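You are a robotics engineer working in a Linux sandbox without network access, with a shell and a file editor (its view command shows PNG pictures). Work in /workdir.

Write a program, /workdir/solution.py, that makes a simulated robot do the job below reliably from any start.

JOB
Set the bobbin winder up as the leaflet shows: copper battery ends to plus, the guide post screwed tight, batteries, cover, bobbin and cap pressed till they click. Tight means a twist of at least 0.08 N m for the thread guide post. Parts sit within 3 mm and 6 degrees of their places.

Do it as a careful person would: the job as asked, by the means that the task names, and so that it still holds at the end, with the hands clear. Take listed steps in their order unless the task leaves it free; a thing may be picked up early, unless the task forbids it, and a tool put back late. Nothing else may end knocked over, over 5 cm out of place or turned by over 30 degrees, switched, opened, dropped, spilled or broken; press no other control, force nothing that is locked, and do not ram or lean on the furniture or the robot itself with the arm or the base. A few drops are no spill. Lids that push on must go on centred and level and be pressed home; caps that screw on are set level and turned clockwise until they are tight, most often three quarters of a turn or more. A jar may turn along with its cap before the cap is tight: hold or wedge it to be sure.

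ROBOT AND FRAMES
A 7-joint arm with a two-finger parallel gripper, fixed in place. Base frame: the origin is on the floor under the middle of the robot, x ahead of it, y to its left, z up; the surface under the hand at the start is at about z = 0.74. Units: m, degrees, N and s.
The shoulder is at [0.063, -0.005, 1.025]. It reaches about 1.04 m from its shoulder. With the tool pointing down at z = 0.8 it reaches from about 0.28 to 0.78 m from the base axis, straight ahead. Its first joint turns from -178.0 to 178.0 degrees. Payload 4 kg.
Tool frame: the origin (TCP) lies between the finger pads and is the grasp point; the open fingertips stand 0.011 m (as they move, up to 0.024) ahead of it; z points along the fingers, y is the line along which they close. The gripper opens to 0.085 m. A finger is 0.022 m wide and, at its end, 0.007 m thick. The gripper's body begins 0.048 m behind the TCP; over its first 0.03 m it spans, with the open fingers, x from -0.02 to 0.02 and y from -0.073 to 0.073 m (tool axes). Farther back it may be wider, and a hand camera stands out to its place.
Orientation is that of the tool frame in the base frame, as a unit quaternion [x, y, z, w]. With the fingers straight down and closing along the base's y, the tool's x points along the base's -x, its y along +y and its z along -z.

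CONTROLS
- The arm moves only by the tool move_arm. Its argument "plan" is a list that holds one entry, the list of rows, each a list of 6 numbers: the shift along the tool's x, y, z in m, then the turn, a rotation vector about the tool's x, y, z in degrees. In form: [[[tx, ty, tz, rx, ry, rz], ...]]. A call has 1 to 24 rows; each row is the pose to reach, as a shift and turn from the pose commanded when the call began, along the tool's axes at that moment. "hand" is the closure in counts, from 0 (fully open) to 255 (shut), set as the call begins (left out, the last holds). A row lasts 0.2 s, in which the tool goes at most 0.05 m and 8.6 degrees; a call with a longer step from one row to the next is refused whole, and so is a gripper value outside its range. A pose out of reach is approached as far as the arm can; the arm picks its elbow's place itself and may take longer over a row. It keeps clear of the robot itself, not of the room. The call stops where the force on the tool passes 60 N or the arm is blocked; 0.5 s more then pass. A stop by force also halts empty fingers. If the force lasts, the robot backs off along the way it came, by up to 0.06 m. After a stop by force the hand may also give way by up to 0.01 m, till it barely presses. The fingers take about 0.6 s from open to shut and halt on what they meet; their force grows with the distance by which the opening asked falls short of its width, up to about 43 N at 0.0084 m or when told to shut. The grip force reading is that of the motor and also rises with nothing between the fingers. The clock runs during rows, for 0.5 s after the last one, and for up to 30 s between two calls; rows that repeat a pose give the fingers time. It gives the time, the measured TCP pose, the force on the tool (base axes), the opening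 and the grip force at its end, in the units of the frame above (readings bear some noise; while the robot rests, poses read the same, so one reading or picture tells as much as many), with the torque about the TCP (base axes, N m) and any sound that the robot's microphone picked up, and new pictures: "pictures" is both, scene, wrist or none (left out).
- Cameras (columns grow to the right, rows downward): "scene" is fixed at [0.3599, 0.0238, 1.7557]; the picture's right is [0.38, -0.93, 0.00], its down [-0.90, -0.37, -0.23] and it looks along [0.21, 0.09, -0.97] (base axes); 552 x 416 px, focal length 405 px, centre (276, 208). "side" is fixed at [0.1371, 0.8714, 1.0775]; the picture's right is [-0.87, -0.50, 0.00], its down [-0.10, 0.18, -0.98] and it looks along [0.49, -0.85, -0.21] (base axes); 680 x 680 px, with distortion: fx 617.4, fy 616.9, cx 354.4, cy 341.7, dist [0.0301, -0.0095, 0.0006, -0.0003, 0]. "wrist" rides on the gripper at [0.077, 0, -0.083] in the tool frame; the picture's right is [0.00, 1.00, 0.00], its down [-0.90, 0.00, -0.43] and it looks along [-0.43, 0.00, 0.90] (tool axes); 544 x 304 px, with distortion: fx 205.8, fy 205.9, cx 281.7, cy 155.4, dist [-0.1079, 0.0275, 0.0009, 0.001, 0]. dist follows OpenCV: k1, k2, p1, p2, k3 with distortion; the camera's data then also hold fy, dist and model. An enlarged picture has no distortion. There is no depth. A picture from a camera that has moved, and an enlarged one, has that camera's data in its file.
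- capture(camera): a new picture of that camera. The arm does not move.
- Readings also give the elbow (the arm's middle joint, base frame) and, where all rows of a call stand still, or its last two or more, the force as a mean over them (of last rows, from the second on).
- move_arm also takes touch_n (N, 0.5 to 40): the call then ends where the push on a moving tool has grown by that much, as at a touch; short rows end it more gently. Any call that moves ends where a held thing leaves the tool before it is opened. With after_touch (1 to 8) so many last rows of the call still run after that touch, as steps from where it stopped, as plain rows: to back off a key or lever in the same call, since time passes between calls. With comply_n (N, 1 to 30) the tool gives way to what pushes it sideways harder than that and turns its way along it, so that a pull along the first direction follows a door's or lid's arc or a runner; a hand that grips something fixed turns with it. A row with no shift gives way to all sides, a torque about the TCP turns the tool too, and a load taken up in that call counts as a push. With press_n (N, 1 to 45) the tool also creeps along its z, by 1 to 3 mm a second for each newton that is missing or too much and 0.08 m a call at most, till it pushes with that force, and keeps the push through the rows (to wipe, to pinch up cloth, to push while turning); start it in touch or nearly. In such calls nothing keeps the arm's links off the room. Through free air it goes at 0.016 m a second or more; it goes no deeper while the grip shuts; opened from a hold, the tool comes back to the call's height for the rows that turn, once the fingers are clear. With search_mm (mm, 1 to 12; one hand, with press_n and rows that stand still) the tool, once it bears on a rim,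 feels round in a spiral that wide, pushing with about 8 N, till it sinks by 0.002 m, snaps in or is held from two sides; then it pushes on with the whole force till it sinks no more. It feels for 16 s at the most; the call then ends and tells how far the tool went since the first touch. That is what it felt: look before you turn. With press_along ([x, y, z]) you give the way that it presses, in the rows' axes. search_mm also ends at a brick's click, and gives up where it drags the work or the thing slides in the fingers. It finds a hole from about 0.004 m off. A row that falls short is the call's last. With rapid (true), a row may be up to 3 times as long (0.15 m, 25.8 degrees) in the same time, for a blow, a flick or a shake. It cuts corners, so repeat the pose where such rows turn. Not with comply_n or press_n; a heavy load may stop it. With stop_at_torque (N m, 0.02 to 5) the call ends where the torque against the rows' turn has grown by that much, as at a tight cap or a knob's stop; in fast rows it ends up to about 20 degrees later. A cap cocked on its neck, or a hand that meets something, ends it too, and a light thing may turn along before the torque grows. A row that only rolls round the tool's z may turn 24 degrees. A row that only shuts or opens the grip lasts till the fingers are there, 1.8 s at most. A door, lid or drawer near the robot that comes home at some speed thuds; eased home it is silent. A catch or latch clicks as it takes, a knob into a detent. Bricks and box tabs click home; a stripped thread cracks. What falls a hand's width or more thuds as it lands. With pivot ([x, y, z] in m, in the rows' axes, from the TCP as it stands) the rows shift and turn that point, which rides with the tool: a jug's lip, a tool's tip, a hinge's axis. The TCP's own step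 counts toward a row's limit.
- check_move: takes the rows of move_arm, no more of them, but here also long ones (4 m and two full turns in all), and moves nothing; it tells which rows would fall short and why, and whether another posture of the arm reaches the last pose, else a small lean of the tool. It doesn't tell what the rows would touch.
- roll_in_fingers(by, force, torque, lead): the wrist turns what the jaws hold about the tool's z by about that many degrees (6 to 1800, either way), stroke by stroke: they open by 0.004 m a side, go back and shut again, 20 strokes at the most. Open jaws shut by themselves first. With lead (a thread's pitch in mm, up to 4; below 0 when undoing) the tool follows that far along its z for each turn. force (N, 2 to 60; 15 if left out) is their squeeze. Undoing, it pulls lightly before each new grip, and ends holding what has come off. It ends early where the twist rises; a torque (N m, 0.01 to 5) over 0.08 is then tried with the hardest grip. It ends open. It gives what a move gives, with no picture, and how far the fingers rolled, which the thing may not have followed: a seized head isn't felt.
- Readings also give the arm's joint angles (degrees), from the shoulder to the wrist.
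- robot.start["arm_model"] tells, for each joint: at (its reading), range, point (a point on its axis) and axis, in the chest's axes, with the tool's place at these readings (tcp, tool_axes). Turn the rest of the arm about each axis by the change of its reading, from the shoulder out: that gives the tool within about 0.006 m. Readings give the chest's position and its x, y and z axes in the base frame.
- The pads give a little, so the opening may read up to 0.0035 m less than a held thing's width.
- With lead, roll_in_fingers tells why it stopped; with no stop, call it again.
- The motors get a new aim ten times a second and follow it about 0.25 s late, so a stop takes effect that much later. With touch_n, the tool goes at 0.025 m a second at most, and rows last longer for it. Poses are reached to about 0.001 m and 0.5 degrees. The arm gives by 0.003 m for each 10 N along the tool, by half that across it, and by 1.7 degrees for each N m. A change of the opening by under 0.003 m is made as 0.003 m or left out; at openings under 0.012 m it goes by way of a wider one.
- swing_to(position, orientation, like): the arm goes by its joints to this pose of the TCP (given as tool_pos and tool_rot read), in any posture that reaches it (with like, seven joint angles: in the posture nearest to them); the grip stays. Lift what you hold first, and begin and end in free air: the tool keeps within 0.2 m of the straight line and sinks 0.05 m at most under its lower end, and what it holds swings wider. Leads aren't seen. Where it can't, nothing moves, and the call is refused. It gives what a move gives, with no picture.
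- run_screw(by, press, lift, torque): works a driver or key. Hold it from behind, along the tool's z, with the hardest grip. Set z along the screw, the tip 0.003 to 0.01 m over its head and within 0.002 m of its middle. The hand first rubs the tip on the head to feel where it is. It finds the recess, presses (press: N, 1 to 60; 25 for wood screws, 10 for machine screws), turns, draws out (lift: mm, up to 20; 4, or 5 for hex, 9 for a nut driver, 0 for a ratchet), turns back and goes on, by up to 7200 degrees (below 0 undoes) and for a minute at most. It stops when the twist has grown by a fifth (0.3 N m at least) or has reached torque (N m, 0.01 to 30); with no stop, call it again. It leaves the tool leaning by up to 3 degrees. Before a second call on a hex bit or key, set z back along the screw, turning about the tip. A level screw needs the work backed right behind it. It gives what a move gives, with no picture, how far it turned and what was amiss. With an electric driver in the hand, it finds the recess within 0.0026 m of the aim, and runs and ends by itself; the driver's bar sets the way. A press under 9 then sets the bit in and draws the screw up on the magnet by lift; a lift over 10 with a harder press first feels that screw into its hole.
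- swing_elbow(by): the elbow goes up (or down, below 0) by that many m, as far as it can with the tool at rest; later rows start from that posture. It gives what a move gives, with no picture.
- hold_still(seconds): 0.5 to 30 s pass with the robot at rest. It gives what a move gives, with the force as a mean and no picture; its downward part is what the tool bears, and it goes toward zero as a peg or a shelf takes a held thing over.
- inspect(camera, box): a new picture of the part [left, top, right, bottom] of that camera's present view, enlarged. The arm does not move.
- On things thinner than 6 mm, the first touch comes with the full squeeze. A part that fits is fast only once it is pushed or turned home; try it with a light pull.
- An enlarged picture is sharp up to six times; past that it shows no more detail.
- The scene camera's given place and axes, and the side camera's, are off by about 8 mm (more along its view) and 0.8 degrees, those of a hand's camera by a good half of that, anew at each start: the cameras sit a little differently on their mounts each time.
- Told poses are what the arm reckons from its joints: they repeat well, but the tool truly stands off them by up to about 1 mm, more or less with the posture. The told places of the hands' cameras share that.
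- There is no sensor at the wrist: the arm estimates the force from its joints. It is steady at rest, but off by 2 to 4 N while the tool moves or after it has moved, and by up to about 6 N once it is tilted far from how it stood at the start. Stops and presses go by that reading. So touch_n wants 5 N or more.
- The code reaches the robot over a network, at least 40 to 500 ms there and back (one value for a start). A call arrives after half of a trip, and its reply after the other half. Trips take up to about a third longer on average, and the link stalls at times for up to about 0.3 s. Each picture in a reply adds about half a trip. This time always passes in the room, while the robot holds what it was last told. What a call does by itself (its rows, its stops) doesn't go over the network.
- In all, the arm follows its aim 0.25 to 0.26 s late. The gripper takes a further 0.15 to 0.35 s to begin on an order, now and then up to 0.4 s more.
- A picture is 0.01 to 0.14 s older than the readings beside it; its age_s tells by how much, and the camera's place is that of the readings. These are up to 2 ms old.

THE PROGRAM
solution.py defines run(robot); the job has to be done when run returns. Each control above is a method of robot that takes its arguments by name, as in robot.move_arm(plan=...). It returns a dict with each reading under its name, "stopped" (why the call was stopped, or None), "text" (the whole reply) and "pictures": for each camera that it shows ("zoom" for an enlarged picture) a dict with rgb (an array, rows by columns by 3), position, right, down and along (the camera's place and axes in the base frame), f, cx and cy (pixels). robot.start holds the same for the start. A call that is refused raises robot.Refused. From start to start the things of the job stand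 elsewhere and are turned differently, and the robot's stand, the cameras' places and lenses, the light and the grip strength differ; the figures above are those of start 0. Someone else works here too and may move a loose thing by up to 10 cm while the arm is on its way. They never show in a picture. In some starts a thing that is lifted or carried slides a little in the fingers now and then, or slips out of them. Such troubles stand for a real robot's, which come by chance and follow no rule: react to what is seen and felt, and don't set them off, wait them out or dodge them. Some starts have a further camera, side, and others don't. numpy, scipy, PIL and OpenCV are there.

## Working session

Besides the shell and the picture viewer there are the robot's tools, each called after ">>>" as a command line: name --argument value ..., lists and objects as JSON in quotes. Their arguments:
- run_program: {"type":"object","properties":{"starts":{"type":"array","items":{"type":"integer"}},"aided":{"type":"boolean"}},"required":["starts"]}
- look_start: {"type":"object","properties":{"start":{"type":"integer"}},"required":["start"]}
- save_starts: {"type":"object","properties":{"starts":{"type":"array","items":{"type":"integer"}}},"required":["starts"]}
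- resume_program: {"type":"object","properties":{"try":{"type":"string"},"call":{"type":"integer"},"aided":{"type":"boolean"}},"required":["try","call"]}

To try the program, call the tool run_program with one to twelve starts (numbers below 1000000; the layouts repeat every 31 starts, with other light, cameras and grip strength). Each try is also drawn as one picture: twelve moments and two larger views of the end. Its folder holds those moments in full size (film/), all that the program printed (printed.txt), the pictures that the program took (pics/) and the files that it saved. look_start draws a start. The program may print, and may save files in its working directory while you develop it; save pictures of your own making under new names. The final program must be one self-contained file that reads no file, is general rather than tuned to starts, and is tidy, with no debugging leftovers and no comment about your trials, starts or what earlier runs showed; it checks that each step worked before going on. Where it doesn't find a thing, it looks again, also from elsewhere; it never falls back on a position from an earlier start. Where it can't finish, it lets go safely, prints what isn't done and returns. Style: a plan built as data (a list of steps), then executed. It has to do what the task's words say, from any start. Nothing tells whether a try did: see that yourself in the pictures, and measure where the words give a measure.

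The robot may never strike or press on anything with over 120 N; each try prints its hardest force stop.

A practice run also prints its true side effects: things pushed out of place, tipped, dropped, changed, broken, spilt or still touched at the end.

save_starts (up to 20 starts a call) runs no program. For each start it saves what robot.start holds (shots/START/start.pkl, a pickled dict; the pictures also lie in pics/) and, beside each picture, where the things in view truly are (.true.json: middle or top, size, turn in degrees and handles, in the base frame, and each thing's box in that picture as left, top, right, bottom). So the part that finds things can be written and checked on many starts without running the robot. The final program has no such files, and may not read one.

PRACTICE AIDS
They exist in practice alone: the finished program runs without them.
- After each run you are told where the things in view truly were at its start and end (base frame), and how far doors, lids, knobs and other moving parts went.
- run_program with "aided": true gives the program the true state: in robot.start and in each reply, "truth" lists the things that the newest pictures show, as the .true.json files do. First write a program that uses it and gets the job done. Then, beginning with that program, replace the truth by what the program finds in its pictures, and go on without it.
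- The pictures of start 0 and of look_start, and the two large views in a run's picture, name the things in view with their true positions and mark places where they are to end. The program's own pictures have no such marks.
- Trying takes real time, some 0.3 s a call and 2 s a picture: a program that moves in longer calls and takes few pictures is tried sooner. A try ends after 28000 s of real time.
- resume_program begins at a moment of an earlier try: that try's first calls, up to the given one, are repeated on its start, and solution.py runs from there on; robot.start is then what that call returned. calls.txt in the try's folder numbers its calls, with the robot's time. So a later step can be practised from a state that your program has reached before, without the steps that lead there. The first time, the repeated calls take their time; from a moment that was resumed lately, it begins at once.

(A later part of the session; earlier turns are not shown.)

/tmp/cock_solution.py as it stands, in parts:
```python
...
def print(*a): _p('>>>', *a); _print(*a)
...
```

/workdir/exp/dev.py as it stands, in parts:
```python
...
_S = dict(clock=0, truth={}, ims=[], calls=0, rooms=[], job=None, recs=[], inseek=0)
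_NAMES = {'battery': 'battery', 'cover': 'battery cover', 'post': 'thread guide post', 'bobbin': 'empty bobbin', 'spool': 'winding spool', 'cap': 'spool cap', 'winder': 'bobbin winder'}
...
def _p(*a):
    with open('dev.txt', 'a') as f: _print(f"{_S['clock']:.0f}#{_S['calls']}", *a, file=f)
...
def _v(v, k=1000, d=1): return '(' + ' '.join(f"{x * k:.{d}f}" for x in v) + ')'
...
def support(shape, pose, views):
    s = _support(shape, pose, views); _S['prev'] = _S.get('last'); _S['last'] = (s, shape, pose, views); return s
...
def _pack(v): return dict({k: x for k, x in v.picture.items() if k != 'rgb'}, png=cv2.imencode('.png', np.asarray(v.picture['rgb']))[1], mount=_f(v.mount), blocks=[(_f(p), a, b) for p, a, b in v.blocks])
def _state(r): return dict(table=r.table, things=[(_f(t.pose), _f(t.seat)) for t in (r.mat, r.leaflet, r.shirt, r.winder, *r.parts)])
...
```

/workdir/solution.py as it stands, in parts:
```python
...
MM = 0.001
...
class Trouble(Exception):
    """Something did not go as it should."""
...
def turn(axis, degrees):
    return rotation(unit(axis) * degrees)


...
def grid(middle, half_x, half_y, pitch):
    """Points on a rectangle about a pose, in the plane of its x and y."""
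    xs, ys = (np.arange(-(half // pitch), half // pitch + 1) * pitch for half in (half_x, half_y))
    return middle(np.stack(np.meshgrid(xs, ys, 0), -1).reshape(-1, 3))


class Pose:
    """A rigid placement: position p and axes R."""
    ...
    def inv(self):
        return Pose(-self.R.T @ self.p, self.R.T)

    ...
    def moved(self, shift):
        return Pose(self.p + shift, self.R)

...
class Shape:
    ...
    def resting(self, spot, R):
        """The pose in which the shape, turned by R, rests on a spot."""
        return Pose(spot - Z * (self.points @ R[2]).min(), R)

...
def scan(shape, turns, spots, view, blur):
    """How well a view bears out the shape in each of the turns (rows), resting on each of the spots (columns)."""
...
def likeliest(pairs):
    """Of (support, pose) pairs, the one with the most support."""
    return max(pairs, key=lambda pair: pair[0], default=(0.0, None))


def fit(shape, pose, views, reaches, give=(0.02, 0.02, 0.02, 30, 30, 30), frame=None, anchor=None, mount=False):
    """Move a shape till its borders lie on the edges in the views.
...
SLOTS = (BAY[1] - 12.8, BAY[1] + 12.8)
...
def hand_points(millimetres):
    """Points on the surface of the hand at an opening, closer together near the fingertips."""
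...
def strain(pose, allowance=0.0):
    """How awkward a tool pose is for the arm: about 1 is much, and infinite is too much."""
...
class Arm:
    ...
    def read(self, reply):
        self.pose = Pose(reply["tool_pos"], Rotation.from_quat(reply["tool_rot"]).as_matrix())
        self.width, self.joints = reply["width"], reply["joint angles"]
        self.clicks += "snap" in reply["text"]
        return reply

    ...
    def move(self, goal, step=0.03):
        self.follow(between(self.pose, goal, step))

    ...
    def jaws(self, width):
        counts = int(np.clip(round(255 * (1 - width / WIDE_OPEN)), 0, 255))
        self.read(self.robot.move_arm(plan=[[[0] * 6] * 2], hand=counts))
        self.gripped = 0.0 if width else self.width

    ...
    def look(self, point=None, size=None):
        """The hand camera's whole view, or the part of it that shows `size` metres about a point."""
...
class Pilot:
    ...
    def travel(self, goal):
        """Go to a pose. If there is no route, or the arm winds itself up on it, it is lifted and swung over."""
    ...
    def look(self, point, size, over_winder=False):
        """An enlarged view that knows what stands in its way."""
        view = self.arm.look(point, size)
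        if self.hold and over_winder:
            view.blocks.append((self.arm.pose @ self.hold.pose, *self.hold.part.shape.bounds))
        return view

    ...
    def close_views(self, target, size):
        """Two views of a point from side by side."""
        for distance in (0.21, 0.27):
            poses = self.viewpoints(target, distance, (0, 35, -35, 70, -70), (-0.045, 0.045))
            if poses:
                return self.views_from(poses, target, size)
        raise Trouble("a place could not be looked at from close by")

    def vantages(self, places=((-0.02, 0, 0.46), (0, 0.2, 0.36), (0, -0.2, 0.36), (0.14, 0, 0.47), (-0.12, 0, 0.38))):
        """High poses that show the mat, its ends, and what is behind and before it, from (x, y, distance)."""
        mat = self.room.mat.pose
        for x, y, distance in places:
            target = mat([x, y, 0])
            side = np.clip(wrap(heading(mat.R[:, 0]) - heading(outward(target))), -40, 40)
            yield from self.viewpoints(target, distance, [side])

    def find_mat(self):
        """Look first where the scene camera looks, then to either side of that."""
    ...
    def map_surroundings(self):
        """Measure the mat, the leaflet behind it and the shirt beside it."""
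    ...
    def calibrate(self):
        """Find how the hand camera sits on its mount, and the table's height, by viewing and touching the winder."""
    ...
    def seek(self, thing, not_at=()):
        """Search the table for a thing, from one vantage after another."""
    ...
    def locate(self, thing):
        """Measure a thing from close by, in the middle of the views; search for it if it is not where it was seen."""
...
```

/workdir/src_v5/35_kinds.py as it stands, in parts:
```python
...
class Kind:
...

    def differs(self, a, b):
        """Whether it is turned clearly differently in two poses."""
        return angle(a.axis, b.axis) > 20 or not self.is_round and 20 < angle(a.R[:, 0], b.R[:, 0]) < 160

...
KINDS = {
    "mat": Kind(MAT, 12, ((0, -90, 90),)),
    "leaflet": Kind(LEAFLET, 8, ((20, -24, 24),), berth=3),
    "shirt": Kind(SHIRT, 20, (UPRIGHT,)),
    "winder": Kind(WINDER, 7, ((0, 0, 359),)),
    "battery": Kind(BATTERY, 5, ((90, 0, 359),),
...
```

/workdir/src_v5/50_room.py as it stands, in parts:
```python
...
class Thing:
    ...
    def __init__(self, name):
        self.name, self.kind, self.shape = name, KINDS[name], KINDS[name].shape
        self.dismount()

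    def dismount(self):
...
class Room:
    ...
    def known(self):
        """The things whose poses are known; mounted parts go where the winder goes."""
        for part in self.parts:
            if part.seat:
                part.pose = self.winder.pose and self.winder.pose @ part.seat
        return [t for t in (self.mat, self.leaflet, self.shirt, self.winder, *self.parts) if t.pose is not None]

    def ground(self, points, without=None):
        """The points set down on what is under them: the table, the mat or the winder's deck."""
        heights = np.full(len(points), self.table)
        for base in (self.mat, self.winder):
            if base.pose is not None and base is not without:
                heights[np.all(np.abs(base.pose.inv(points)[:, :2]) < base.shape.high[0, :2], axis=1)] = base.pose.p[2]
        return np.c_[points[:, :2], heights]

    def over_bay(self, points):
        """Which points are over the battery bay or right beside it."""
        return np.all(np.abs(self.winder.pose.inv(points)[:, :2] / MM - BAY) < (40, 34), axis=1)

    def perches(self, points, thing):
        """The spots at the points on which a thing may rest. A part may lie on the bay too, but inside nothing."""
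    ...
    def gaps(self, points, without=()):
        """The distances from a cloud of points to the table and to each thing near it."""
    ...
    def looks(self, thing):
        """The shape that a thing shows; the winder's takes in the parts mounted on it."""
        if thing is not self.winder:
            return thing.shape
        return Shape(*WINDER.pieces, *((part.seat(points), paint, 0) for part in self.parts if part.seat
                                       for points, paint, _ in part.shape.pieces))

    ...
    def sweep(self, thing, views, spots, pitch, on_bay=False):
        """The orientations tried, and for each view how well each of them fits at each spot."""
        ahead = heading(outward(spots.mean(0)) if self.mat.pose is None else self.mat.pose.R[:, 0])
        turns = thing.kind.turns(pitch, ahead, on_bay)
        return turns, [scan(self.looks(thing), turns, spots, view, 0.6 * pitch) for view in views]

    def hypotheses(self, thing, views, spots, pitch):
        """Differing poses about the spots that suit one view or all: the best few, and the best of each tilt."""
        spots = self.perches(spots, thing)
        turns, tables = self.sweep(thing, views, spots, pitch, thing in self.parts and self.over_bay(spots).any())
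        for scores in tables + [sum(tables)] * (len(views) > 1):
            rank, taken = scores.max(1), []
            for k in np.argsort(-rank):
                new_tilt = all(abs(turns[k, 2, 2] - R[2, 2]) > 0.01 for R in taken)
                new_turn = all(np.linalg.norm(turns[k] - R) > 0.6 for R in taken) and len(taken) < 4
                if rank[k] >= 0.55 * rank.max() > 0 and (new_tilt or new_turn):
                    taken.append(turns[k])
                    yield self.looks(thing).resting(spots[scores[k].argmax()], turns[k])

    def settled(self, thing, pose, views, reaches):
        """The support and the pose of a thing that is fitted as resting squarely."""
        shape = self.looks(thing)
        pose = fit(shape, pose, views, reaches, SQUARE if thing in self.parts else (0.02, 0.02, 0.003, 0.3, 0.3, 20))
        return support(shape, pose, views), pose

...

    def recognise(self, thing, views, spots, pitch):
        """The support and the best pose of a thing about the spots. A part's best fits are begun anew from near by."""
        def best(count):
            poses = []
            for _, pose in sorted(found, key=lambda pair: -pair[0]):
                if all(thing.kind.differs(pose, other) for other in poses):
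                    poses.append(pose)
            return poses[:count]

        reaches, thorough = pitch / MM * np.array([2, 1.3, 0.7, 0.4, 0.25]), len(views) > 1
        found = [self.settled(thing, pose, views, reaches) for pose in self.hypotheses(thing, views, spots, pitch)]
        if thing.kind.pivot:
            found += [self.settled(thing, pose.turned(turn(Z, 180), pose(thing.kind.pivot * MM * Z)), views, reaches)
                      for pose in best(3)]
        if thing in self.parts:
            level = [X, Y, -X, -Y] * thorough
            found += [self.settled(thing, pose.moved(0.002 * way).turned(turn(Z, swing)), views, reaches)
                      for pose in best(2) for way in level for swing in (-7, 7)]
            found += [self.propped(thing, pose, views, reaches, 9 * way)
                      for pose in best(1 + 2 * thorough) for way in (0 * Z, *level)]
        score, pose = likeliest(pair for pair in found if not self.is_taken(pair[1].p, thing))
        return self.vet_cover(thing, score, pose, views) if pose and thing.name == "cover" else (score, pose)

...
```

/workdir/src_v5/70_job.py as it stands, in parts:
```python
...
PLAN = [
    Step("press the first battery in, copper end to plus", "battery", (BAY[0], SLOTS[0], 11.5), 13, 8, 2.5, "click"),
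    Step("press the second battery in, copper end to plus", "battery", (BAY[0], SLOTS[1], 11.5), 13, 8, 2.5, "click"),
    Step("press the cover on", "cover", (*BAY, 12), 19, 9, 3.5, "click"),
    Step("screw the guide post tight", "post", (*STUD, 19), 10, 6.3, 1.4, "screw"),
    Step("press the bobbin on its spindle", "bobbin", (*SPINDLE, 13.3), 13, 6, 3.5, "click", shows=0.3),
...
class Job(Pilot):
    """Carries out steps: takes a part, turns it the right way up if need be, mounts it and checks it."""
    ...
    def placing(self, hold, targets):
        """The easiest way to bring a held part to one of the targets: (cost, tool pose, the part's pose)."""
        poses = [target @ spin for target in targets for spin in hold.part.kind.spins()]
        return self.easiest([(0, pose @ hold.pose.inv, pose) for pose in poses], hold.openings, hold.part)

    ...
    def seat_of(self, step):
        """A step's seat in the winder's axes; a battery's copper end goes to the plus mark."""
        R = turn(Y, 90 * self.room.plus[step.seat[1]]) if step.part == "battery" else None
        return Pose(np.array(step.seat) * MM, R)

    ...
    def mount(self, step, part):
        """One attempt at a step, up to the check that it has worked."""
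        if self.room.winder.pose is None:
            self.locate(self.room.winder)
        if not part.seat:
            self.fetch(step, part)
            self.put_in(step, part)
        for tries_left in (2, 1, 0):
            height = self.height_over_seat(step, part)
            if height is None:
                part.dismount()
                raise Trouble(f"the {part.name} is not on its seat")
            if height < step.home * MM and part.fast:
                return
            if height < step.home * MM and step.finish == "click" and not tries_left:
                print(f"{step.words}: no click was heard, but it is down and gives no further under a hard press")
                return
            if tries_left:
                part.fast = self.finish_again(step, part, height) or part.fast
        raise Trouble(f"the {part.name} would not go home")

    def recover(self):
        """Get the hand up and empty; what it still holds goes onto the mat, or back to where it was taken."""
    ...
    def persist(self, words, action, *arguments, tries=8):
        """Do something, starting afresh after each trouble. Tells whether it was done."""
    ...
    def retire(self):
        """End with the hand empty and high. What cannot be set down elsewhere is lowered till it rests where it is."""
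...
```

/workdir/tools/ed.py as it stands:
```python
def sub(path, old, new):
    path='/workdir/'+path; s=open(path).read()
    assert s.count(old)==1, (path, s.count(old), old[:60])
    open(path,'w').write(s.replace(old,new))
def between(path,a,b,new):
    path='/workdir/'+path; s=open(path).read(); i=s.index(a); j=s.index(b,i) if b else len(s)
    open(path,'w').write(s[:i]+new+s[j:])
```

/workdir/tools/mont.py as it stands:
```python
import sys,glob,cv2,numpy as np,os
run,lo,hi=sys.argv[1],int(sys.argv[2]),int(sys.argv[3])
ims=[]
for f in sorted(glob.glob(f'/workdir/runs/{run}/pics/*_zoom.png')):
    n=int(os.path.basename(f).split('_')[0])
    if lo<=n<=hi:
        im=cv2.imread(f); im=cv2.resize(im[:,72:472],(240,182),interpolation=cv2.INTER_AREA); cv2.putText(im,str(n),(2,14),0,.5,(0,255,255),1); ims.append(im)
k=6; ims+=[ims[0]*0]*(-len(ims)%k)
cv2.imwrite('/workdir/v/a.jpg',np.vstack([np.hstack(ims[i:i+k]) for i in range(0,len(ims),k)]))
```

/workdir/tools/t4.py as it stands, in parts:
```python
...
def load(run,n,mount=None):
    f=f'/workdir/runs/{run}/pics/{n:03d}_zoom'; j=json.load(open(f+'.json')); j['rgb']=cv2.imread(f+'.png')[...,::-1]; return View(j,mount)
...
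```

View /workdir/runs/051_start235/film.png

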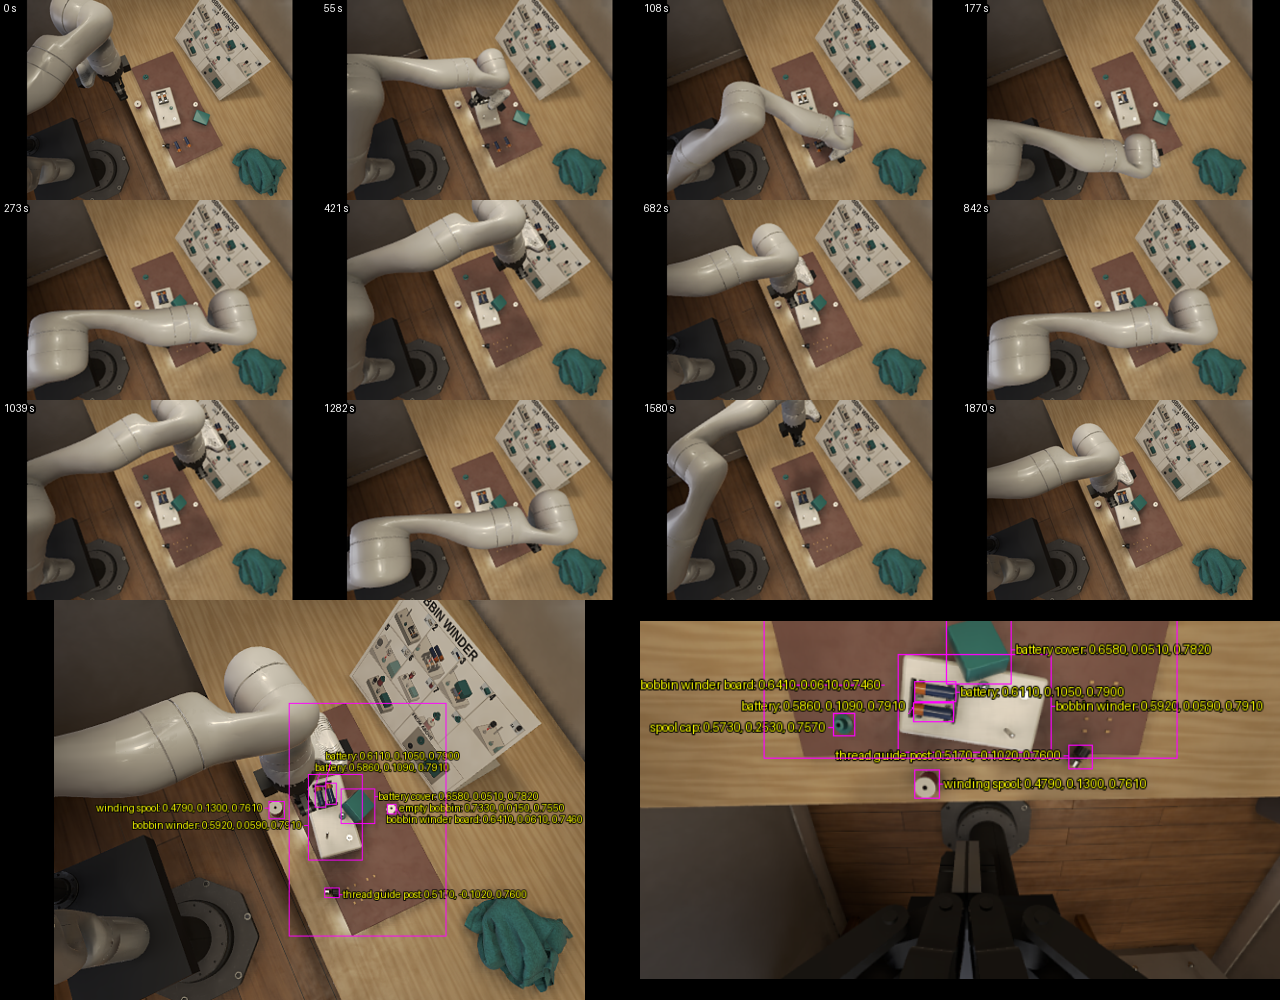

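```bash
cd /workdir && sed -n 100,150p runs/051_start235/calls.txt | cut -c1-170; cat tools/plan.py; cat tools/bench.py; cat exp/dev.py; cat exp/drop.py exp/drop2.py
```

```text
100 182.1 s move_arm
101 184.7 s move_arm
102 186.4 s move_arm
103 186.9 s inspect
104 188.9 s move_arm
105 194.5 s move_arm
106 196.4 s move_arm
107 196.8 s inspect
108 197.5 s inspect
109 199.0 s move_arm
110 200.3 s move_arm
111 204.1 s move_arm
112 205.9 s move_arm
113 208.0 s move_arm
114 211.0 s move_arm
115 211.4 s inspect
116 213.3 s move_arm
117 213.7 s inspect
118 216.3 s move_arm
119 216.7 s inspect
120 218.7 s move_arm
121 219.1 s inspect
122 222.2 s move_arm
123 224.5 s move_arm
124 224.8 s inspect
125 226.3 s move_arm
126 228.8 s move_arm
127 231.2 s move_arm
128 231.6 s inspect
129 233.8 s move_arm
130 237.5 s move_arm
131 239.0 s move_arm
132 242.0 s move_arm
133 242.4 s inspect
134 244.5 s inspect
135 245.4 s inspect
136 246.3 s inspect
137 247.3 s inspect
138 249.2 s inspect
139 251.3 s inspect
140 255.5 s move_arm
141 255.9 s inspect
142 257.8 s inspect
143 258.7 s inspect
144 260.9 s inspect
145 261.9 s inspect
146 262.8 s inspect
147 264.9 s inspect
148 270.2 s move_arm
149 270.6 s inspect
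150 272.5 s inspect
import sys,glob,pickle,time
exec(''.join(open(f).read() for f in sorted(glob.glob('/workdir/src/*.py'))))
np.set_printoptions(precision=3,suppress=True,linewidth=200)
def run_dir(r): return sorted(glob.glob(f'/workdir/runs/*{r}' if '_' in str(r) else f'/workdir/runs/*_start{r}'))[-1]
def P(t): return None if t is None else Pose(*t)
def restore(d):
    r=Room([st.part for st in PLAN]); r.table=d['table']; r.vacated=d.get('vacated',[]); r.plus={y:1 for y in SLOTS}; r.white=np.array([5.489,5.455,5.403])
    for t,(p,s) in zip((r.mat,r.leaflet,r.shirt,r.winder,*r.parts),d['things']): t.pose,t.seat=P(p),P(s)
    return r
def job(d):
    j=Job.__new__(Job); j.room=restore(d); j.hold=None; j.shunned=[]; return j
def rooms(r): return pickle.load(open(run_dir(r)+'/rooms.pkl','rb'))
def unpack(v): return View(dict(v,rgb=cv2.imdecode(v['png'],1)),P(v['mount']),[(P(p),a,b) for p,a,b in v['blocks']])
def vis(r): return pickle.load(open(run_dir(r)+'/vis.pkl','rb'))
# offline benchmark of two-view recognition on all saved cases, with the views in both orders
exec(open('/workdir/tools/plan.py').read())
import multiprocessing as mp, os
cv2.setNumThreads(1)
def cases():
    out=[]
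    for f in [f for f in sorted(glob.glob('/workdir/runs/*/vis.pkl')) if '018_start69' not in f]:
        seen=set()
        for d in pickle.load(open(f,'rb')):
            if not d['truth'] or d['name']=='winder' or 'mount' not in d['views'][0]: continue
            t=min(d['truth'],key=lambda t:np.linalg.norm(t['centre']-d['spots'].mean(0)))
            key=(d['name'],tuple(np.round(t['centre'],2)))
            if key in seen or np.linalg.norm((t['centre']-d['spots'].mean(0))[:2])>0.02: continue
            seen.add(key); out+=[(f.split('/')[-2],d,t,o) for o in (1,-1)]
    return out
def one(c):
    run,d,t,o=c
    r=restore(d['room']); views=[unpack(v) for v in d['views']][::o]
    th=next((p for p in r.parts if p.name==d['name'] and not p.seat),None)
    t0=time.process_time(); sc,p=r.recognise(th,views,d['spots']+(0 if o>0 else np.array([.0007,-.0006,0])),d['pitch'])
    e=(p.p-t['centre'])*1000; tilt=angle(p.axis,Z)
    te=0 if d['name']=='battery' else min(abs(tilt-t['tilt']),abs(180-tilt-t['tilt']) if d['name'] in('spool','bobbin') else 999)
    return run,d['call'],d['name'],o,sc,e,te,time.process_time()-t0
if __name__=='__main__':
    C=[c for c in cases() if len(sys.argv)<2 or c[1]['name'] in sys.argv[1:]]
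    with mp.Pool(os.cpu_count()) as p: R=p.map(one,C,chunksize=2)
    for r in R:
        if r[4]<0.55 or np.abs(r[5]).max()>3 or r[6]>5: print(r[0],r[1],r[2],r[3],f"{r[4]:.2f}",r[5].round(1),round(r[6]))
    for n in sorted({r[2] for r in R}):
        s=np.array([r[4] for r in R if r[2]==n]); print(n,len(s),np.percentile(s,[0,5,25,50]).round(2),'cpu',np.mean([r[7] for r in R if r[2]==n]).round(1))


# ======== dev wrapper
import time as _time, traceback as _tb, pickle as _pk
np.set_printoptions(precision=1, suppress=True, linewidth=200, floatmode='fixed')
_S = dict(clock=0, truth={}, ims=[], calls=0, rooms=[], job=None, recs=[], inseek=0)
_NAMES = {'battery': 'battery', 'cover': 'battery cover', 'post': 'thread guide post', 'bobbin': 'empty bobbin', 'spool': 'winding spool', 'cap': 'spool cap', 'winder': 'bobbin winder'}
_print = print
def _p(*a):
    with open('dev.txt', 'a') as f: _print(f"{_S['clock']:.0f}#{_S['calls']}", *a, file=f)
def print(*a): _p('>>>', *a); _print(*a)
def _v(v, k=1000, d=1): return '(' + ' '.join(f"{x * k:.{d}f}" for x in v) + ')'
def _P(pose): return 'None' if pose is None else f"{_v(pose.p, d=0)} t{angle(pose.axis, Z):.0f} az{heading(pose.axis if angle(pose.axis, Z) > 20 else pose.R[:, 0]):.0f}"
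def _T(tool): s = stance(tool); return f"{_v(s[:3], d=0)} t{angle(tool.axis, -Z):.0f} r{s[5]:.0f}"
def _true(name, p):
    c = [t for t in _S['truth'].get(_NAMES.get(name), [])]
    if not c or p is None: return ''
    t = min(c, key=lambda t: np.linalg.norm(t['centre'] - p))
    return f"err{_v(p - t['centre'])} tt{t.get('tilt')}"
class _Robot:
    def __init__(s, r): s.r = r; s.start = r.start; s.Refused = r.Refused
    def __getattr__(s, n):
        def f(**k):
            r = getattr(s.r, n)(**k); _S['calls'] += 1
            _S['clock'] = r.get('clock', _S['clock'])
            g = {}
            for t in r.get('truth', []): g.setdefault(t['name'], []).append(t)
            job = _S['job']; held = job and job.hold and _NAMES[job.hold.part.name]
            for name, ts in g.items():
                old = _S['truth'].get(name)
                if old and name != 'battery' and name not in (held, _S.get('washeld')) and np.linalg.norm(np.subtract(old[0]['centre'], ts[0]['centre'])) > 0.004:
                    _p('MOVED', name, _v(old[0]['centre'], d=0), _v(ts[0]['centre'], d=0))
            if held: _S['washeld'] = held
            elif _S.get('washeld') in g: _S['washeld'] = None
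            _S['truth'].update(g)
            if 'joint angles' in r: _S['q'] = r['joint angles']
            ex = [l for l in r['text'].split('\n') if l.startswith(('heard', 'stopped')) or 'out of reach' in l]
            ex = [l[:90] for l in ex if 'as much as was asked' not in l and l != 'heard: snap' and n != 'swing_elbow' and 'the twist at' not in l]
            if ex: _p('!!', n, ex, 'w', r.get('width'), 'q', _v(_S.get('q'), 1, 0))
            return r
        return f
def _draw(view, shape, pose, tag):
    im = np.clip(view.rgb[..., ::-1] * 1.1, 0, 255).astype(np.uint8).copy()
    o = shape.outline(pose, view, 7)
    if len(o):
        d, c = view.edges(o, 3)
        for p, dd, cc in zip(o.pixel, d, c): cv2.circle(im, tuple((p * 16).astype(int)), 20, (0, 255, 0) if cc > 0.5 and abs(dd) < 2 else (0, 0, 255), -1, cv2.LINE_AA, 4)
    im = cv2.resize(im[:, 72:472], (300, 228), interpolation=cv2.INTER_AREA)
    cv2.putText(im, f"#{_S['calls']} {tag}", (2, 12), 0, 0.42, (0, 0, 0), 3); cv2.putText(im, f"#{_S['calls']} {tag}", (2, 12), 0, 0.42, (0, 255, 255), 1)
    _S['ims'].append((_S['calls'], im))
_support = support
def support(shape, pose, views):
    s = _support(shape, pose, views); _S['prev'] = _S.get('last'); _S['last'] = (s, shape, pose, views); return s
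def _wrap(cls, name, say, pre=lambda s, a: None):
    f = getattr(cls, name)
    def g(self, *a, **k):
        t = _time.process_time(); before = pre(self, a)
        try: r = f(self, *a, **k)
        except Trouble:
            if name == 'seek': _S['inseek'] = 0; _p('seek FAILED', a[0].name, ' '.join(_S['recs']))
            raise
        m = say(self, a, r, before)
        if m: _p(name, m, f"[{_time.process_time() - t:.0f}s]" if _time.process_time() - t > 4 else '')
        return r
    setattr(cls, name, g)
def _rec(s, a, r, b):
    if r[1] is not None and (r[0] > 0.4 or not _S['inseek']): _draw(a[1][-1], s.looks(a[0]), r[1], f"{a[0].name} {len(a[1])}v {r[0]:.2f}")
    if _S['inseek']: _S['recs'].append(f"{r[0] * 100:.0f}"); return
    return f"{a[0].name} {r[0]:.2f} {_P(r[1])} {_true(a[0].name, r[1] and r[1].p)}"
_wrap(Room, 'recognise', _rec)
_wrap(Pilot, 'seek', lambda s, a, r, b: (_S.update(inseek=0), f"{a[0].name} {' '.join(_S['recs'])} {_P(a[0].pose)} {_true(a[0].name, a[0].pose.p)}")[1], lambda s, a: _S.update(inseek=1, recs=[]))
def _last(tag):
    sc, shape, pose, views = _S['last']; _draw(views[-1], shape, pose, f"{tag} {sc:.2f}"); return f"{sc:.2f}"
_wrap(Pilot, 'calibrate', lambda s, a, r, b: f"{_last('calib')} mount {_v(s.arm.mount.p)} {_v(turn_of(s.arm.mount.R), 1)} table {s.room.table * 1000:.1f} W {_P(s.room.winder.pose)} {_true('winder', s.room.winder.pose.p)} plus {list(s.room.plus.values())} white {s.room.white @ PAINTS['teal']:.2f}")
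_wrap(Pilot, 'confirm', lambda s, a, r, b: f"{a[0].name} {r} {_last('confirm')} {_v(_S['last'][2].p - b.p)} {turn_of(_S['last'][2].R @ b.R.T)[2]:.1f}", lambda s, a: a[0].pose)
def _dump(s, a):
    r = s.room; f = lambda p: None if p is None else (p.p, p.R)
    _S['rooms'].append(dict(call=_S['calls'], step=PLAN.index(a[0]), table=r.table, tool=f(s.arm.pose), vacated=list(r.vacated), things=[(f(t.pose), f(t.seat)) for t in (r.mat, r.leaflet, r.shirt, r.winder, *r.parts)]))
_wrap(Job, 'way_for', lambda s, a, r, b: f"{a[1].name} {'via mat' if r[1] else 'direct'} {_T(r[0][0])} slant{angle(r[0][1].pose.axis, -Z):.0f} w{r[0][1].width * 1000:.0f}/{r[0][1].gape * 1000:.0f}", _dump)
_wrap(Job, 'pick', lambda s, a, r, b: f"{_last('held')} d{_v(a[1].seen.p - a[1].pose.p)} {turn_of(a[1].seen.R @ a[1].pose.R.T)[1]:.1f} w{s.arm.width * 1000:.1f}")
def _held(s, a, r, b): _S['last'] = (r[0], _S['last'][1], s.arm.pose @ r[1], _S['last'][3]); _S['held'] = (r[0], _S['last'], r[1], a[1])
_wrap(Job, 'see_held', _held)
def _check(s, a, r, b):
    sc, _S['last'], seen, was = _S['held']; return f"{_last('held')} d{_v(seen.p - was.p)} {turn_of(seen.R @ was.R.T)[1]:.1f} w{s.arm.width * 1000:.1f}"
_wrap(Job, 'check_hold', _check, lambda s, a: _S.update(held=None))
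_wrap(Job, 'line_up', lambda s, a, r, b: (_S.update(home=r @ s.hold.pose.inv), f"{_T(_S['home'])} q{_v(_S.get('q'), 1, 0)}")[1])
_wrap(Job, 'set_down', lambda s, a, r, b: f"{_T(s.arm.pose)}")
def _feel(s, a, r, b):
    h = _S.get('home')
    near = h is not None and np.linalg.norm((s.pose.p - h.p)[:2]) < 0.006
    if a[1] == 8 and not r: return
    return f"{a[1]}N {'touch' if r else 'none'} " + (f"home{_v(s.pose.p - h.p)}" if near else f"goal{_v(s.pose.p - a[0].p)}") + ' SNAP' * (s.clicks > b)
_wrap(Arm, 'feel', _feel, lambda s, a: s.clicks)
_wrap(Arm, "twist", lambda s, a, r, b: _S.setdefault("tw", []).append(f"{a[0]}:{(s.pose.p[2] - _S['home'].p[2]) * 1000:.1f}"))
_wrap(Job, 'screw', lambda s, a, r, b: f"{r} n{len(_S['tw'])} {' '.join(_S['tw'][:2])} .. {' '.join(_S['tw'][-2:])}", lambda s, a: _S.update(tw=[]))
_wrap(Job, 'height_over_seat', lambda s, a, r, b: f"{a[1].name} {_last('seat')} W{_S['prev'][0]:.2f} {r is not None} off{_v(s.room.winder.pose.inv(_S['last'][2].p) - a[1].seat.p)} {_true(a[1].name, _S['last'][2].p)}")
_wrap(Job, 'finish_again', lambda s, a, r, b: f"{r}")
_wrap(Pilot, 'survey', lambda s, a, r, b: f"shirt {_P(s.room.shirt.pose)}", lambda s, a: _S.update(job=s))
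_init = View.__init__
def _vinit(s, picture, *a, **k): _init(s, picture, *a, **k); s.picture = picture
View.__init__ = _vinit
def _f(p): return None if p is None else (p.p, p.R)
def _pack(v): return dict({k: x for k, x in v.picture.items() if k != 'rgb'}, png=cv2.imencode('.png', np.asarray(v.picture['rgb']))[1], mount=_f(v.mount), blocks=[(_f(p), a, b) for p, a, b in v.blocks])
def _state(r): return dict(table=r.table, things=[(_f(t.pose), _f(t.seat)) for t in (r.mat, r.leaflet, r.shirt, r.winder, *r.parts)])
_S['vis'] = []
def _keep(s, a, r, b):
    if len(a[1]) < 2 or r[1] is None: return
    _S['vis'].append(dict(call=_S['calls'], name=a[0].name, views=[_pack(v) for v in a[1]], spots=a[2], pitch=a[3], room=_state(s), truth=_S['truth'].get(_NAMES.get(a[0].name)), got=(r[0], _f(r[1]))))
    each = [fit(s.looks(a[0]), r[1], [v], (2, 1, 0.5), (0.02, 0.02, 1e-5, 0.01, 0.01, 10)).p for v in a[1]]
    return f"split {_v(each[0] - each[1])}" if np.linalg.norm(each[0] - each[1]) > 0.0007 else None
_wrap(Room, 'recognise', _keep)
_wrap(Arm, 'swing', lambda s, a, r, b: f"{_T(a[0])} from q{_v(b, 1, 0)} to q{_v(s.joints, 1, 0)}", lambda s, a: s.joints)
_wrap(Arm, 'raise_elbow', lambda s, a, r, b: f"{r} {_S['clock'] - b[1]:.1f}s q{_v(b[0], 1, 0)} to q{_v(s.joints, 1, 0)}" if not r or abs(s.joints[2]) > 30 or (b[0] is not s.joints and _S.setdefault('el', []).append(1) is None and len(_S['el']) < 3) else None, lambda s, a: (s.joints, _S['clock']))
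_wrap(Pilot, 'touch_deck', lambda s, a, r, b: f"{r * 1000:.1f} seen {s.room.winder.pose.p[2] * 1000:.1f}")
_run = run
def run(robot):
    try: _run(_Robot(robot))
    except Exception: _tb.print_exc(); _p('CRASH', _tb.format_exc()[-400:])
    finally:
        _pk.dump(_S['rooms'], open('rooms.pkl', 'wb'))
        _pk.dump([(c, cv2.imencode('.jpg', im)[1]) for c, im in _S['ims']], open('ims.pkl', 'wb'))
        _pk.dump(_S['vis'], open('vis.pkl', 'wb'))
        _p('cpu', round(_time.process_time()))

_S['heldlog'] = []
_look = Arm.look
def _look2(s, *a, **k): v = _look(s, *a, **k); _S['view'] = v; return v
Arm.look = _look2
def _keepheld(s, a, r, b):
    tr = _S['truth'].get(_NAMES[a[0].part.name]); p = s.arm.pose(a[1].p)
    _S['heldlog'].append(dict(call=_S['calls'], name=a[0].part.name, view=_pack(_S['view']), tool=_f(s.arm.pose), guess=_f(a[1]), pose=_f(a[0].pose), first=len(a[2]) == 1, truth=tr and min(tr, key=lambda t: np.linalg.norm(t['centre'] - p))))
    _pk.dump(_S['heldlog'], open('held.pkl', 'wb'))
_wrap(Job, 'see_held', _keepheld)

# ======== stress: let each part fall once or twice while it is carried; weak in-hand press
import random as _random
_follow = Arm.follow
_D = dict(done={}, rng=None, armed=None)
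def _dfollow(s, poses, **o):
    job = _S['job']
    if _D['rng'] is None: _D['rng'] = _random.Random(int(s.robot.start['tool_pos'][0] * 1e6))
    h = job and job.hold
    if h and not o and len(poses) >= 3 and not h.part.seat and s.gripped and _D['done'].get(id(h.part), 0) < 1 and _D['rng'].random() < 0.45:
        k = _D['rng'].randrange(1, len(poses))
        _follow(s, poses[:k]); _D['done'][id(h.part)] = _D['done'].get(id(h.part), 0) + 1
        _p('DROP', h.part.name, _v(s.pose(h.pose.p), d=0))
        g = s.gripped; s.jaws(g + 0.006); s.robot.hold_still(seconds=0.7); s.jaws(0); s.gripped = g
        return _follow(s, poses[k:])
    return _follow(s, poses, **o)
Arm.follow = _dfollow

# ======== stress: drop parts low over the winder (on the way into the seat, or a little beside it)
import random as _random
_A = dict(dropped=set(), rng=None)
_enter = Job.enter
def _denter(s, step, home):
    if _A['rng'] is None: _A['rng'] = _random.Random(int(s.arm.robot.start['tool_pos'][0] * 1e6))
    h, rng, a = s.hold, _A['rng'], s.arm
    if id(h.part) not in _A['dropped']:
        _A['dropped'].add(id(h.part))
        if rng.random() < 0.6:
            off = rng.choice([0, 0, 0.006, 0.015, 0.03]) * (turn(Z, rng.random() * 360) @ X)
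            a.move(a.pose.moved(off))
            _p('DROP', h.part.name, _v(a.pose(h.pose.p), d=0), 'off', _v(off))
            g = a.gripped; a.jaws(g + 0.008); a.read(a.robot.hold_still(seconds=0.7)); a.move(a.pose.moved(0.02 * Z)); a.jaws(0); a.gripped = g
            if off.any():
                a.gripped = 0.0
                raise Trouble('the part has slipped (forced)')
    return _enter(s, step, home)
Job.enter = _denter
```

```bash
cd /workdir && python tools/mont.py 051_start235 124 165; nproc
```

```text
2
```

View /workdir/v/a.jpg

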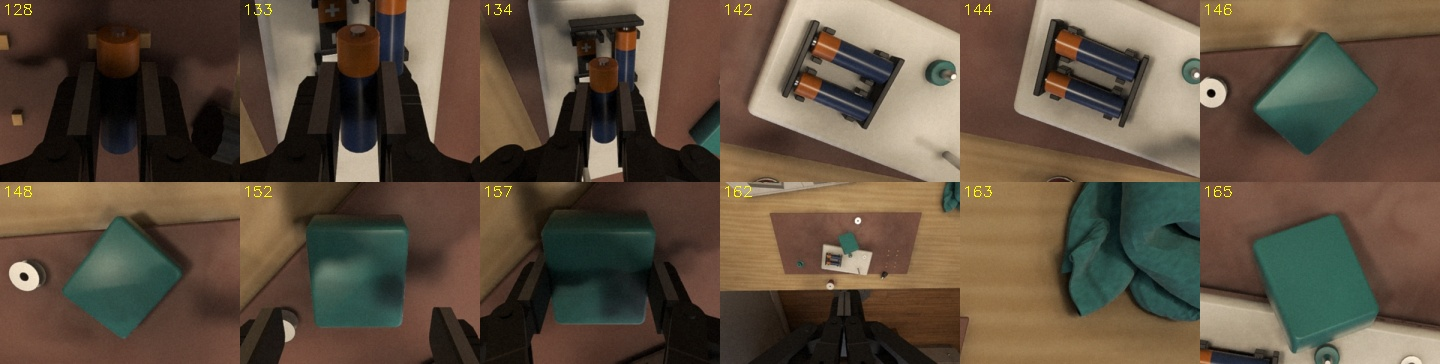

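```bash
cd /workdir; python - <<'E'
import json,glob
f=sorted(glob.glob('shots/*/pics/*wrist*.true.json'))[0]
print(json.dumps(json.load(open(f)))[:1500])
E
cat tools/ed.py; cat tools/logm.py; ls runs/*/vis.pkl | wc -l; df -h /workdir | tail -1; free -g | head -2
```

```text
{"time_s": 0.0, "things": [{"name": "bobbin winder", "centre": [0.651, 0.1, 0.791], "size": [0.19, 0.1, 0.084], "yaw": 92.0, "tilt": 0, "foot_top_z": [0.749, 0.833], "box": [138, 190, 237, 237]}, {"name": "winding spool", "centre": [0.483, 0.329, 0.761], "size": [0.032, 0.03, 0.042], "yaw": -88.0, "tilt": 0, "foot_top_z": [0.74, 0.782], "box": [292, 126, 313, 152]}, {"name": "battery", "centre": [0.563, -0.07, 0.756], "size": [0.05, 0.014, 0.015], "yaw": -90.0, "tilt": 9, "foot_top_z": [0.748, 0.764], "box": [92, 172, 118, 180]}, {"name": "battery", "centre": [0.613, -0.07, 0.756], "size": [0.05, 0.014, 0.015], "yaw": -90.0, "tilt": 9, "foot_top_z": [0.748, 0.764], "box": [101, 192, 126, 199]}, {"name": "battery cover", "centre": [0.479, 0.0, 0.752], "size": [0.068, 0.055, 0.024], "yaw": 8.0, "tilt": 0, "foot_top_z": [0.74, 0.764], "box": [98, 114, 147, 156]}, {"name": "thread guide post", "centre": [0.523, 0.21, 0.76], "size": [0.022, 0.022, 0.032], "yaw": 43.0, "tilt": 90, "foot_top_z": [0.749, 0.771], "box": [225, 149, 245, 168]}, {"name": "empty bobbin", "centre": [0.792, 0.28, 0.746], "size": [0.021, 0.02, 0.012], "yaw": -134.0, "tilt": 0, "foot_top_z": [0.74, 0.752], "box": [272, 249, 280, 259]}, {"name": "spool cap", "centre": [0.489, 0.146, 0.748], "size": [0.03, 0.029, 0.016], "yaw": -125.0, "tilt": 0, "foot_top_z": [0.74, 0.756], "box": [193, 130, 209, 145]}, {"name": "bobbin winder board", "centre": [0.637, 0.12, 0.746], "size": [0.54, 0.24, 0.012], "yaw": -90.0, "
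def sub(path, old, new):
    path='/workdir/'+path; s=open(path).read()
    assert s.count(old)==1, (path, s.count(old), old[:60])
    open(path,'w').write(s.replace(old,new))
def between(path,a,b,new):
    path='/workdir/'+path; s=open(path).read(); i=s.index(a); j=s.index(b,i) if b else len(s)
    open(path,'w').write(s[:i]+new+s[j:])
import sys,pickle,cv2,numpy as np
L=pickle.load(open(sys.argv[1],'rb')); cols=int(sys.argv[2]); sc=float(sys.argv[3])
idx=[int(i) for i in sys.argv[4:]] or range(len(L))
ims=[]
for i in idx:
    im=cv2.resize(L[i]['rgb'][...,::-1],(int(544*sc),int(304*sc)),interpolation=cv2.INTER_CUBIC if sc>1 else cv2.INTER_AREA)
    cv2.putText(im,f"{i} {L[i]['tag']}",(3,12),0,0.45,(0,255,255),1); ims.append(im)
while len(ims)%cols: ims.append(ims[0]*0)
cv2.imwrite('/workdir/v/a.png',np.vstack([np.hstack(ims[i:i+cols]) for i in range(0,len(ims),cols)]))
67
/dev/vda        252G  6.3G   75G   8% /
               total        used        free      shared  buff/cache   available
Mem:               3           0           3           0           0           3
```

```bash
cd /workdir && python - <<'E'
exec(open('tools/ed.py').read())
sub('src/35_kinds.py','''    def differs(self, a, b):''','''    def tumbles(self):
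        """Orientations of every sort, about as far apart as its grain tells them."""
        step = np.degrees(1.5 * self.grain * MM / self.shape.radius)
        return np.array([turn(Z, swing) @ turn(Y, tilt) @ turn(Z, spin)
                         for tilt in np.arange(15, 180 if self.is_round else 90, 15)
                         for swing in np.arange(0, 360, max(step, 15) / np.sin(np.radians(tilt)))
                         for spin in np.arange(0, 1 if self.is_round else 180, step)])

    def differs(self, a, b):''')
sub('src/50_room.py','''        self.name, self.kind, self.shape = name, KINDS[name], KINDS[name].shape
''','''        self.name, self.kind, self.shape = name, KINDS[name], KINDS[name].shape
        self.attempts = 0  # at mounting it; after the first it may have fallen and lean on anything
''')
between('src/50_room.py','    def hypotheses(self','    def settled(self','''    def hypotheses(self, thing, spots, turns, tables):
        """Differing poses on the spots that suit one view or all: the best few, and the best of each tilt."""
        for scores in tables + [sum(tables)] * (len(tables) > 1):
            rank, taken = scores.max(1), []
            for k in np.argsort(-rank):
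                new_tilt = all(abs(turns[k, 2, 2] - R[2, 2]) > 0.01 for R in taken)
                new_turn = all(np.linalg.norm(turns[k] - R) > 0.6 for R in taken) and len(taken) < 4
                if rank[k] >= 0.55 * rank.max() > 0 and (new_tilt or new_turn):
                    taken.append(turns[k])
                    yield self.looks(thing).resting(spots[scores[k].argmax()], turns[k])

''')
sub('src/50_room.py','''    def recognise(self, thing''','''    def tumbled(self, part, views, middle):
        """The supports and poses of a part that lies anyhow about a point, which counts as less likely still."""
        pitch, turns = part.kind.grain * MM, part.kind.tumbles()
        level = self.ground(grid(Pose(middle), 0.024, 0.024, 0.6 * pitch))
        spots = np.vstack([level + lift * MM * Z for lift in range(-30, 21, 10)])
        spots = spots[spots[:, 2] > self.table - 0.002]
        tables = [scan(part.shape, turns, spots, view, 0.5 * pitch) for view in views]
        for pose in self.hypotheses(part, spots, turns, tables):
            pose = fit(part.shape, pose, views, pitch / MM * np.array([1.3, 0.9, 0.6, 0.4, 0.25, 0.15, 0.08]),
                       (0.02, 0.02, 0.004 * len(views), 15, 15, 20))
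            yield support(part.shape, pose, views) - 0.12, pose

    def recognise(self, thing''')
sub('src/50_room.py','''        found = [self.settled(thing, pose, views, reaches) for pose in self.hypotheses(thing, views, spots, pitch)]
''','''        spots = self.perches(spots, thing)
        tried = self.sweep(thing, views, spots, pitch, thing in self.parts and self.over_bay(spots).any())
        found = [self.settled(thing, pose, views, reaches) for pose in self.hypotheses(thing, spots, *tried)]
''')
sub('src/50_room.py','''        score, pose = likeliest(pair for pair''','''        if thing.attempts > 1:
            found += self.tumbled(thing, views, spots.mean(0))
        score, pose = likeliest(pair for pair''')
sub('src/70_job.py','''        if self.room.winder.pose is None:
            self.locate(self.room.winder)
        if not part.seat:''','''        part.attempts += 1
        if self.room.winder.pose is None:
            self.locate(self.room.winder)
        if not part.seat:''')
E
cat > exp/lab.py <<'E'

# ======== fall lab: drop parts about the winder, keep views with the truth, and try to take them again
import random as _random
_L = dict(cases=[])
def _truth_of(job, part, near):
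    c = _S['truth'].get(_NAMES[part.name]) or []
    others = [p.pose.p for p in job.room.known() if p.kind is part.kind and p is not part]
    c = sorted(c, key=lambda t: -min([np.linalg.norm(t['centre'] - o) for o in others] or [0]))
    return c[0] if c else None
def _record(job, part):
    job.travel(next(job.vantages())); _S['truth'].pop(_NAMES[part.name], None)
    wide = job.arm.look(); t = _truth_of(job, part, None)
    if t is None or t['centre'][2] < 0.73: _p('LAB lost', part.name); return None
    c = np.array(t['centre']) + np.array([_L['rng'].uniform(-.006, .006), _L['rng'].uniform(-.006, .006), 0])
    far = job.arm.look(c, 2.2 * part.shape.radius + 0.02)
    _L['cases'].append(dict(call=_S['calls'], name=part.name, index=job.room.parts.index(part), wide=_pack(wide), far=_pack(far), place=c, room=_state(job.room), truth=t, white=job.room.white))
    _pk.dump(_L['cases'], open('lab.pkl', 'wb'))
    _p('LAB', part.name, _v(t['centre'], d=0), 'tilt', t['tilt'], 'W', _v(job.room.winder.pose.inv(t['centre']), d=0))
    return t
def _close(job, part, t):
    case = _L['cases'][-1]
    case['views'] = [_pack(v) for v in job.close_views(case['place'], 2 * part.shape.radius + 0.035)]
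    _pk.dump(_L['cases'], open('lab.pkl', 'wb'))
def _drop(job, step, part):
    rng, a, h = _L['rng'], job.arm, job.hold
    W = job.room.winder.pose
    _, tool, target = job.placing(h, [W @ job.seat_of(step)])
    if tool is None: raise Trouble('lab: no placing')
    for _ in range(200):
        x, y = rng.uniform(-.11, .11), rng.uniform(-.065, .065)
        p = W([x, y, 0.018 + h.part.shape.radius + rng.uniform(0, .04)])
        goal = tool.moved(p - target.p)
        cloud = np.vstack([hand_points(round(a.width / MM) + 8), h.pose(part.shape.points)])
        if strain(goal) < np.inf and job.room.gaps(goal(cloud), (part,)).min() > 0.012: break
    job.travel(goal)
    a.jaws(a.gripped + 0.006); a.robot.hold_still(seconds=1.0); a.move(a.pose.moved(0.03 * Z)); a.jaws(0)
    job.recover()
def _run(robot):
    job = Job(robot, [s.part for s in PLAN]); _L['rng'] = _random.Random(int(robot.start['tool_pos'][0] * 1e6) + _SEED)
    if not job.persist('survey', job.survey, tries=3): return
    def fetch(step, part): part.attempts += 1; job.fetch(step, part)
    def tried(words, f, *a):
        try: f(*a); return True
        except Trouble as e: _p('LAB trouble', words, e); return False
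    for step, part in zip(PLAN, job.room.parts):
        ok = True
        for k in range(_DROPS[part.name] + 1):
            c0 = _S['calls']
            ok = job.persist(step.words, fetch, step, part, tries=3)
            if k: _p('LAB', 'RETAKEN' if ok else 'FAILED', part.name, 'calls', _S['calls'] - c0)
            if not ok: break
            if k == _DROPS[part.name]: break
            if not tried('drop', _drop, job, step, part): continue
            t = _record(job, part)
            if t is None: ok = False; break
            tried('close', _close, job, part, t)
        if ok and (part.name != 'cap' or job.room.parts[5].seat):
            if not (tried('put', job.put_in, step, part) and job.persist(step.words, job.mount, step, part, tries=2)): _p('LAB not mounted', part.name)
    job.retire()
_SEED = 0
_DROPS = dict(battery=2, cover=4, post=3, bobbin=2, spool=3, cap=3)
E
cat > /tmp/hook.py <<'E'

def _run(robot):
    st = dict(robot.start); st['pictures'] = dict(robot.capture(camera='wrist')['pictures'], **robot.capture(camera='scene')['pictures']); robot.start = st
    job = Job(robot, [s.part for s in PLAN]); _S['job'] = job; r = job.room
    job.find_mat(); job.map_surroundings(); job.seek(r.winder); job.calibrate(); job.map_surroundings()
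    r.plus = {y: 1 for y in SLOTS}
    for k in (0, 1): r.parts[k].seat = job.seat_of(PLAN[k])
    for k in (5, 3, 6, 4): job.seek(r.parts[k])
    r.parts[2].attempts = 1
    print(job.persist(PLAN[2].words, job.mount, PLAN[2], r.parts[2], tries=3))
    job.retire()
E
cat src/*.py exp/dev.py /tmp/hook.py > solution.py; python -c "import ast;ast.parse(open('solution.py').read())"; sed -n 130,134p runs/051_start235/calls.txt
```

```text
130 237.5 s move_arm
131 239.0 s move_arm
132 242.0 s move_arm
133 242.4 s inspect
134 244.5 s inspect
```

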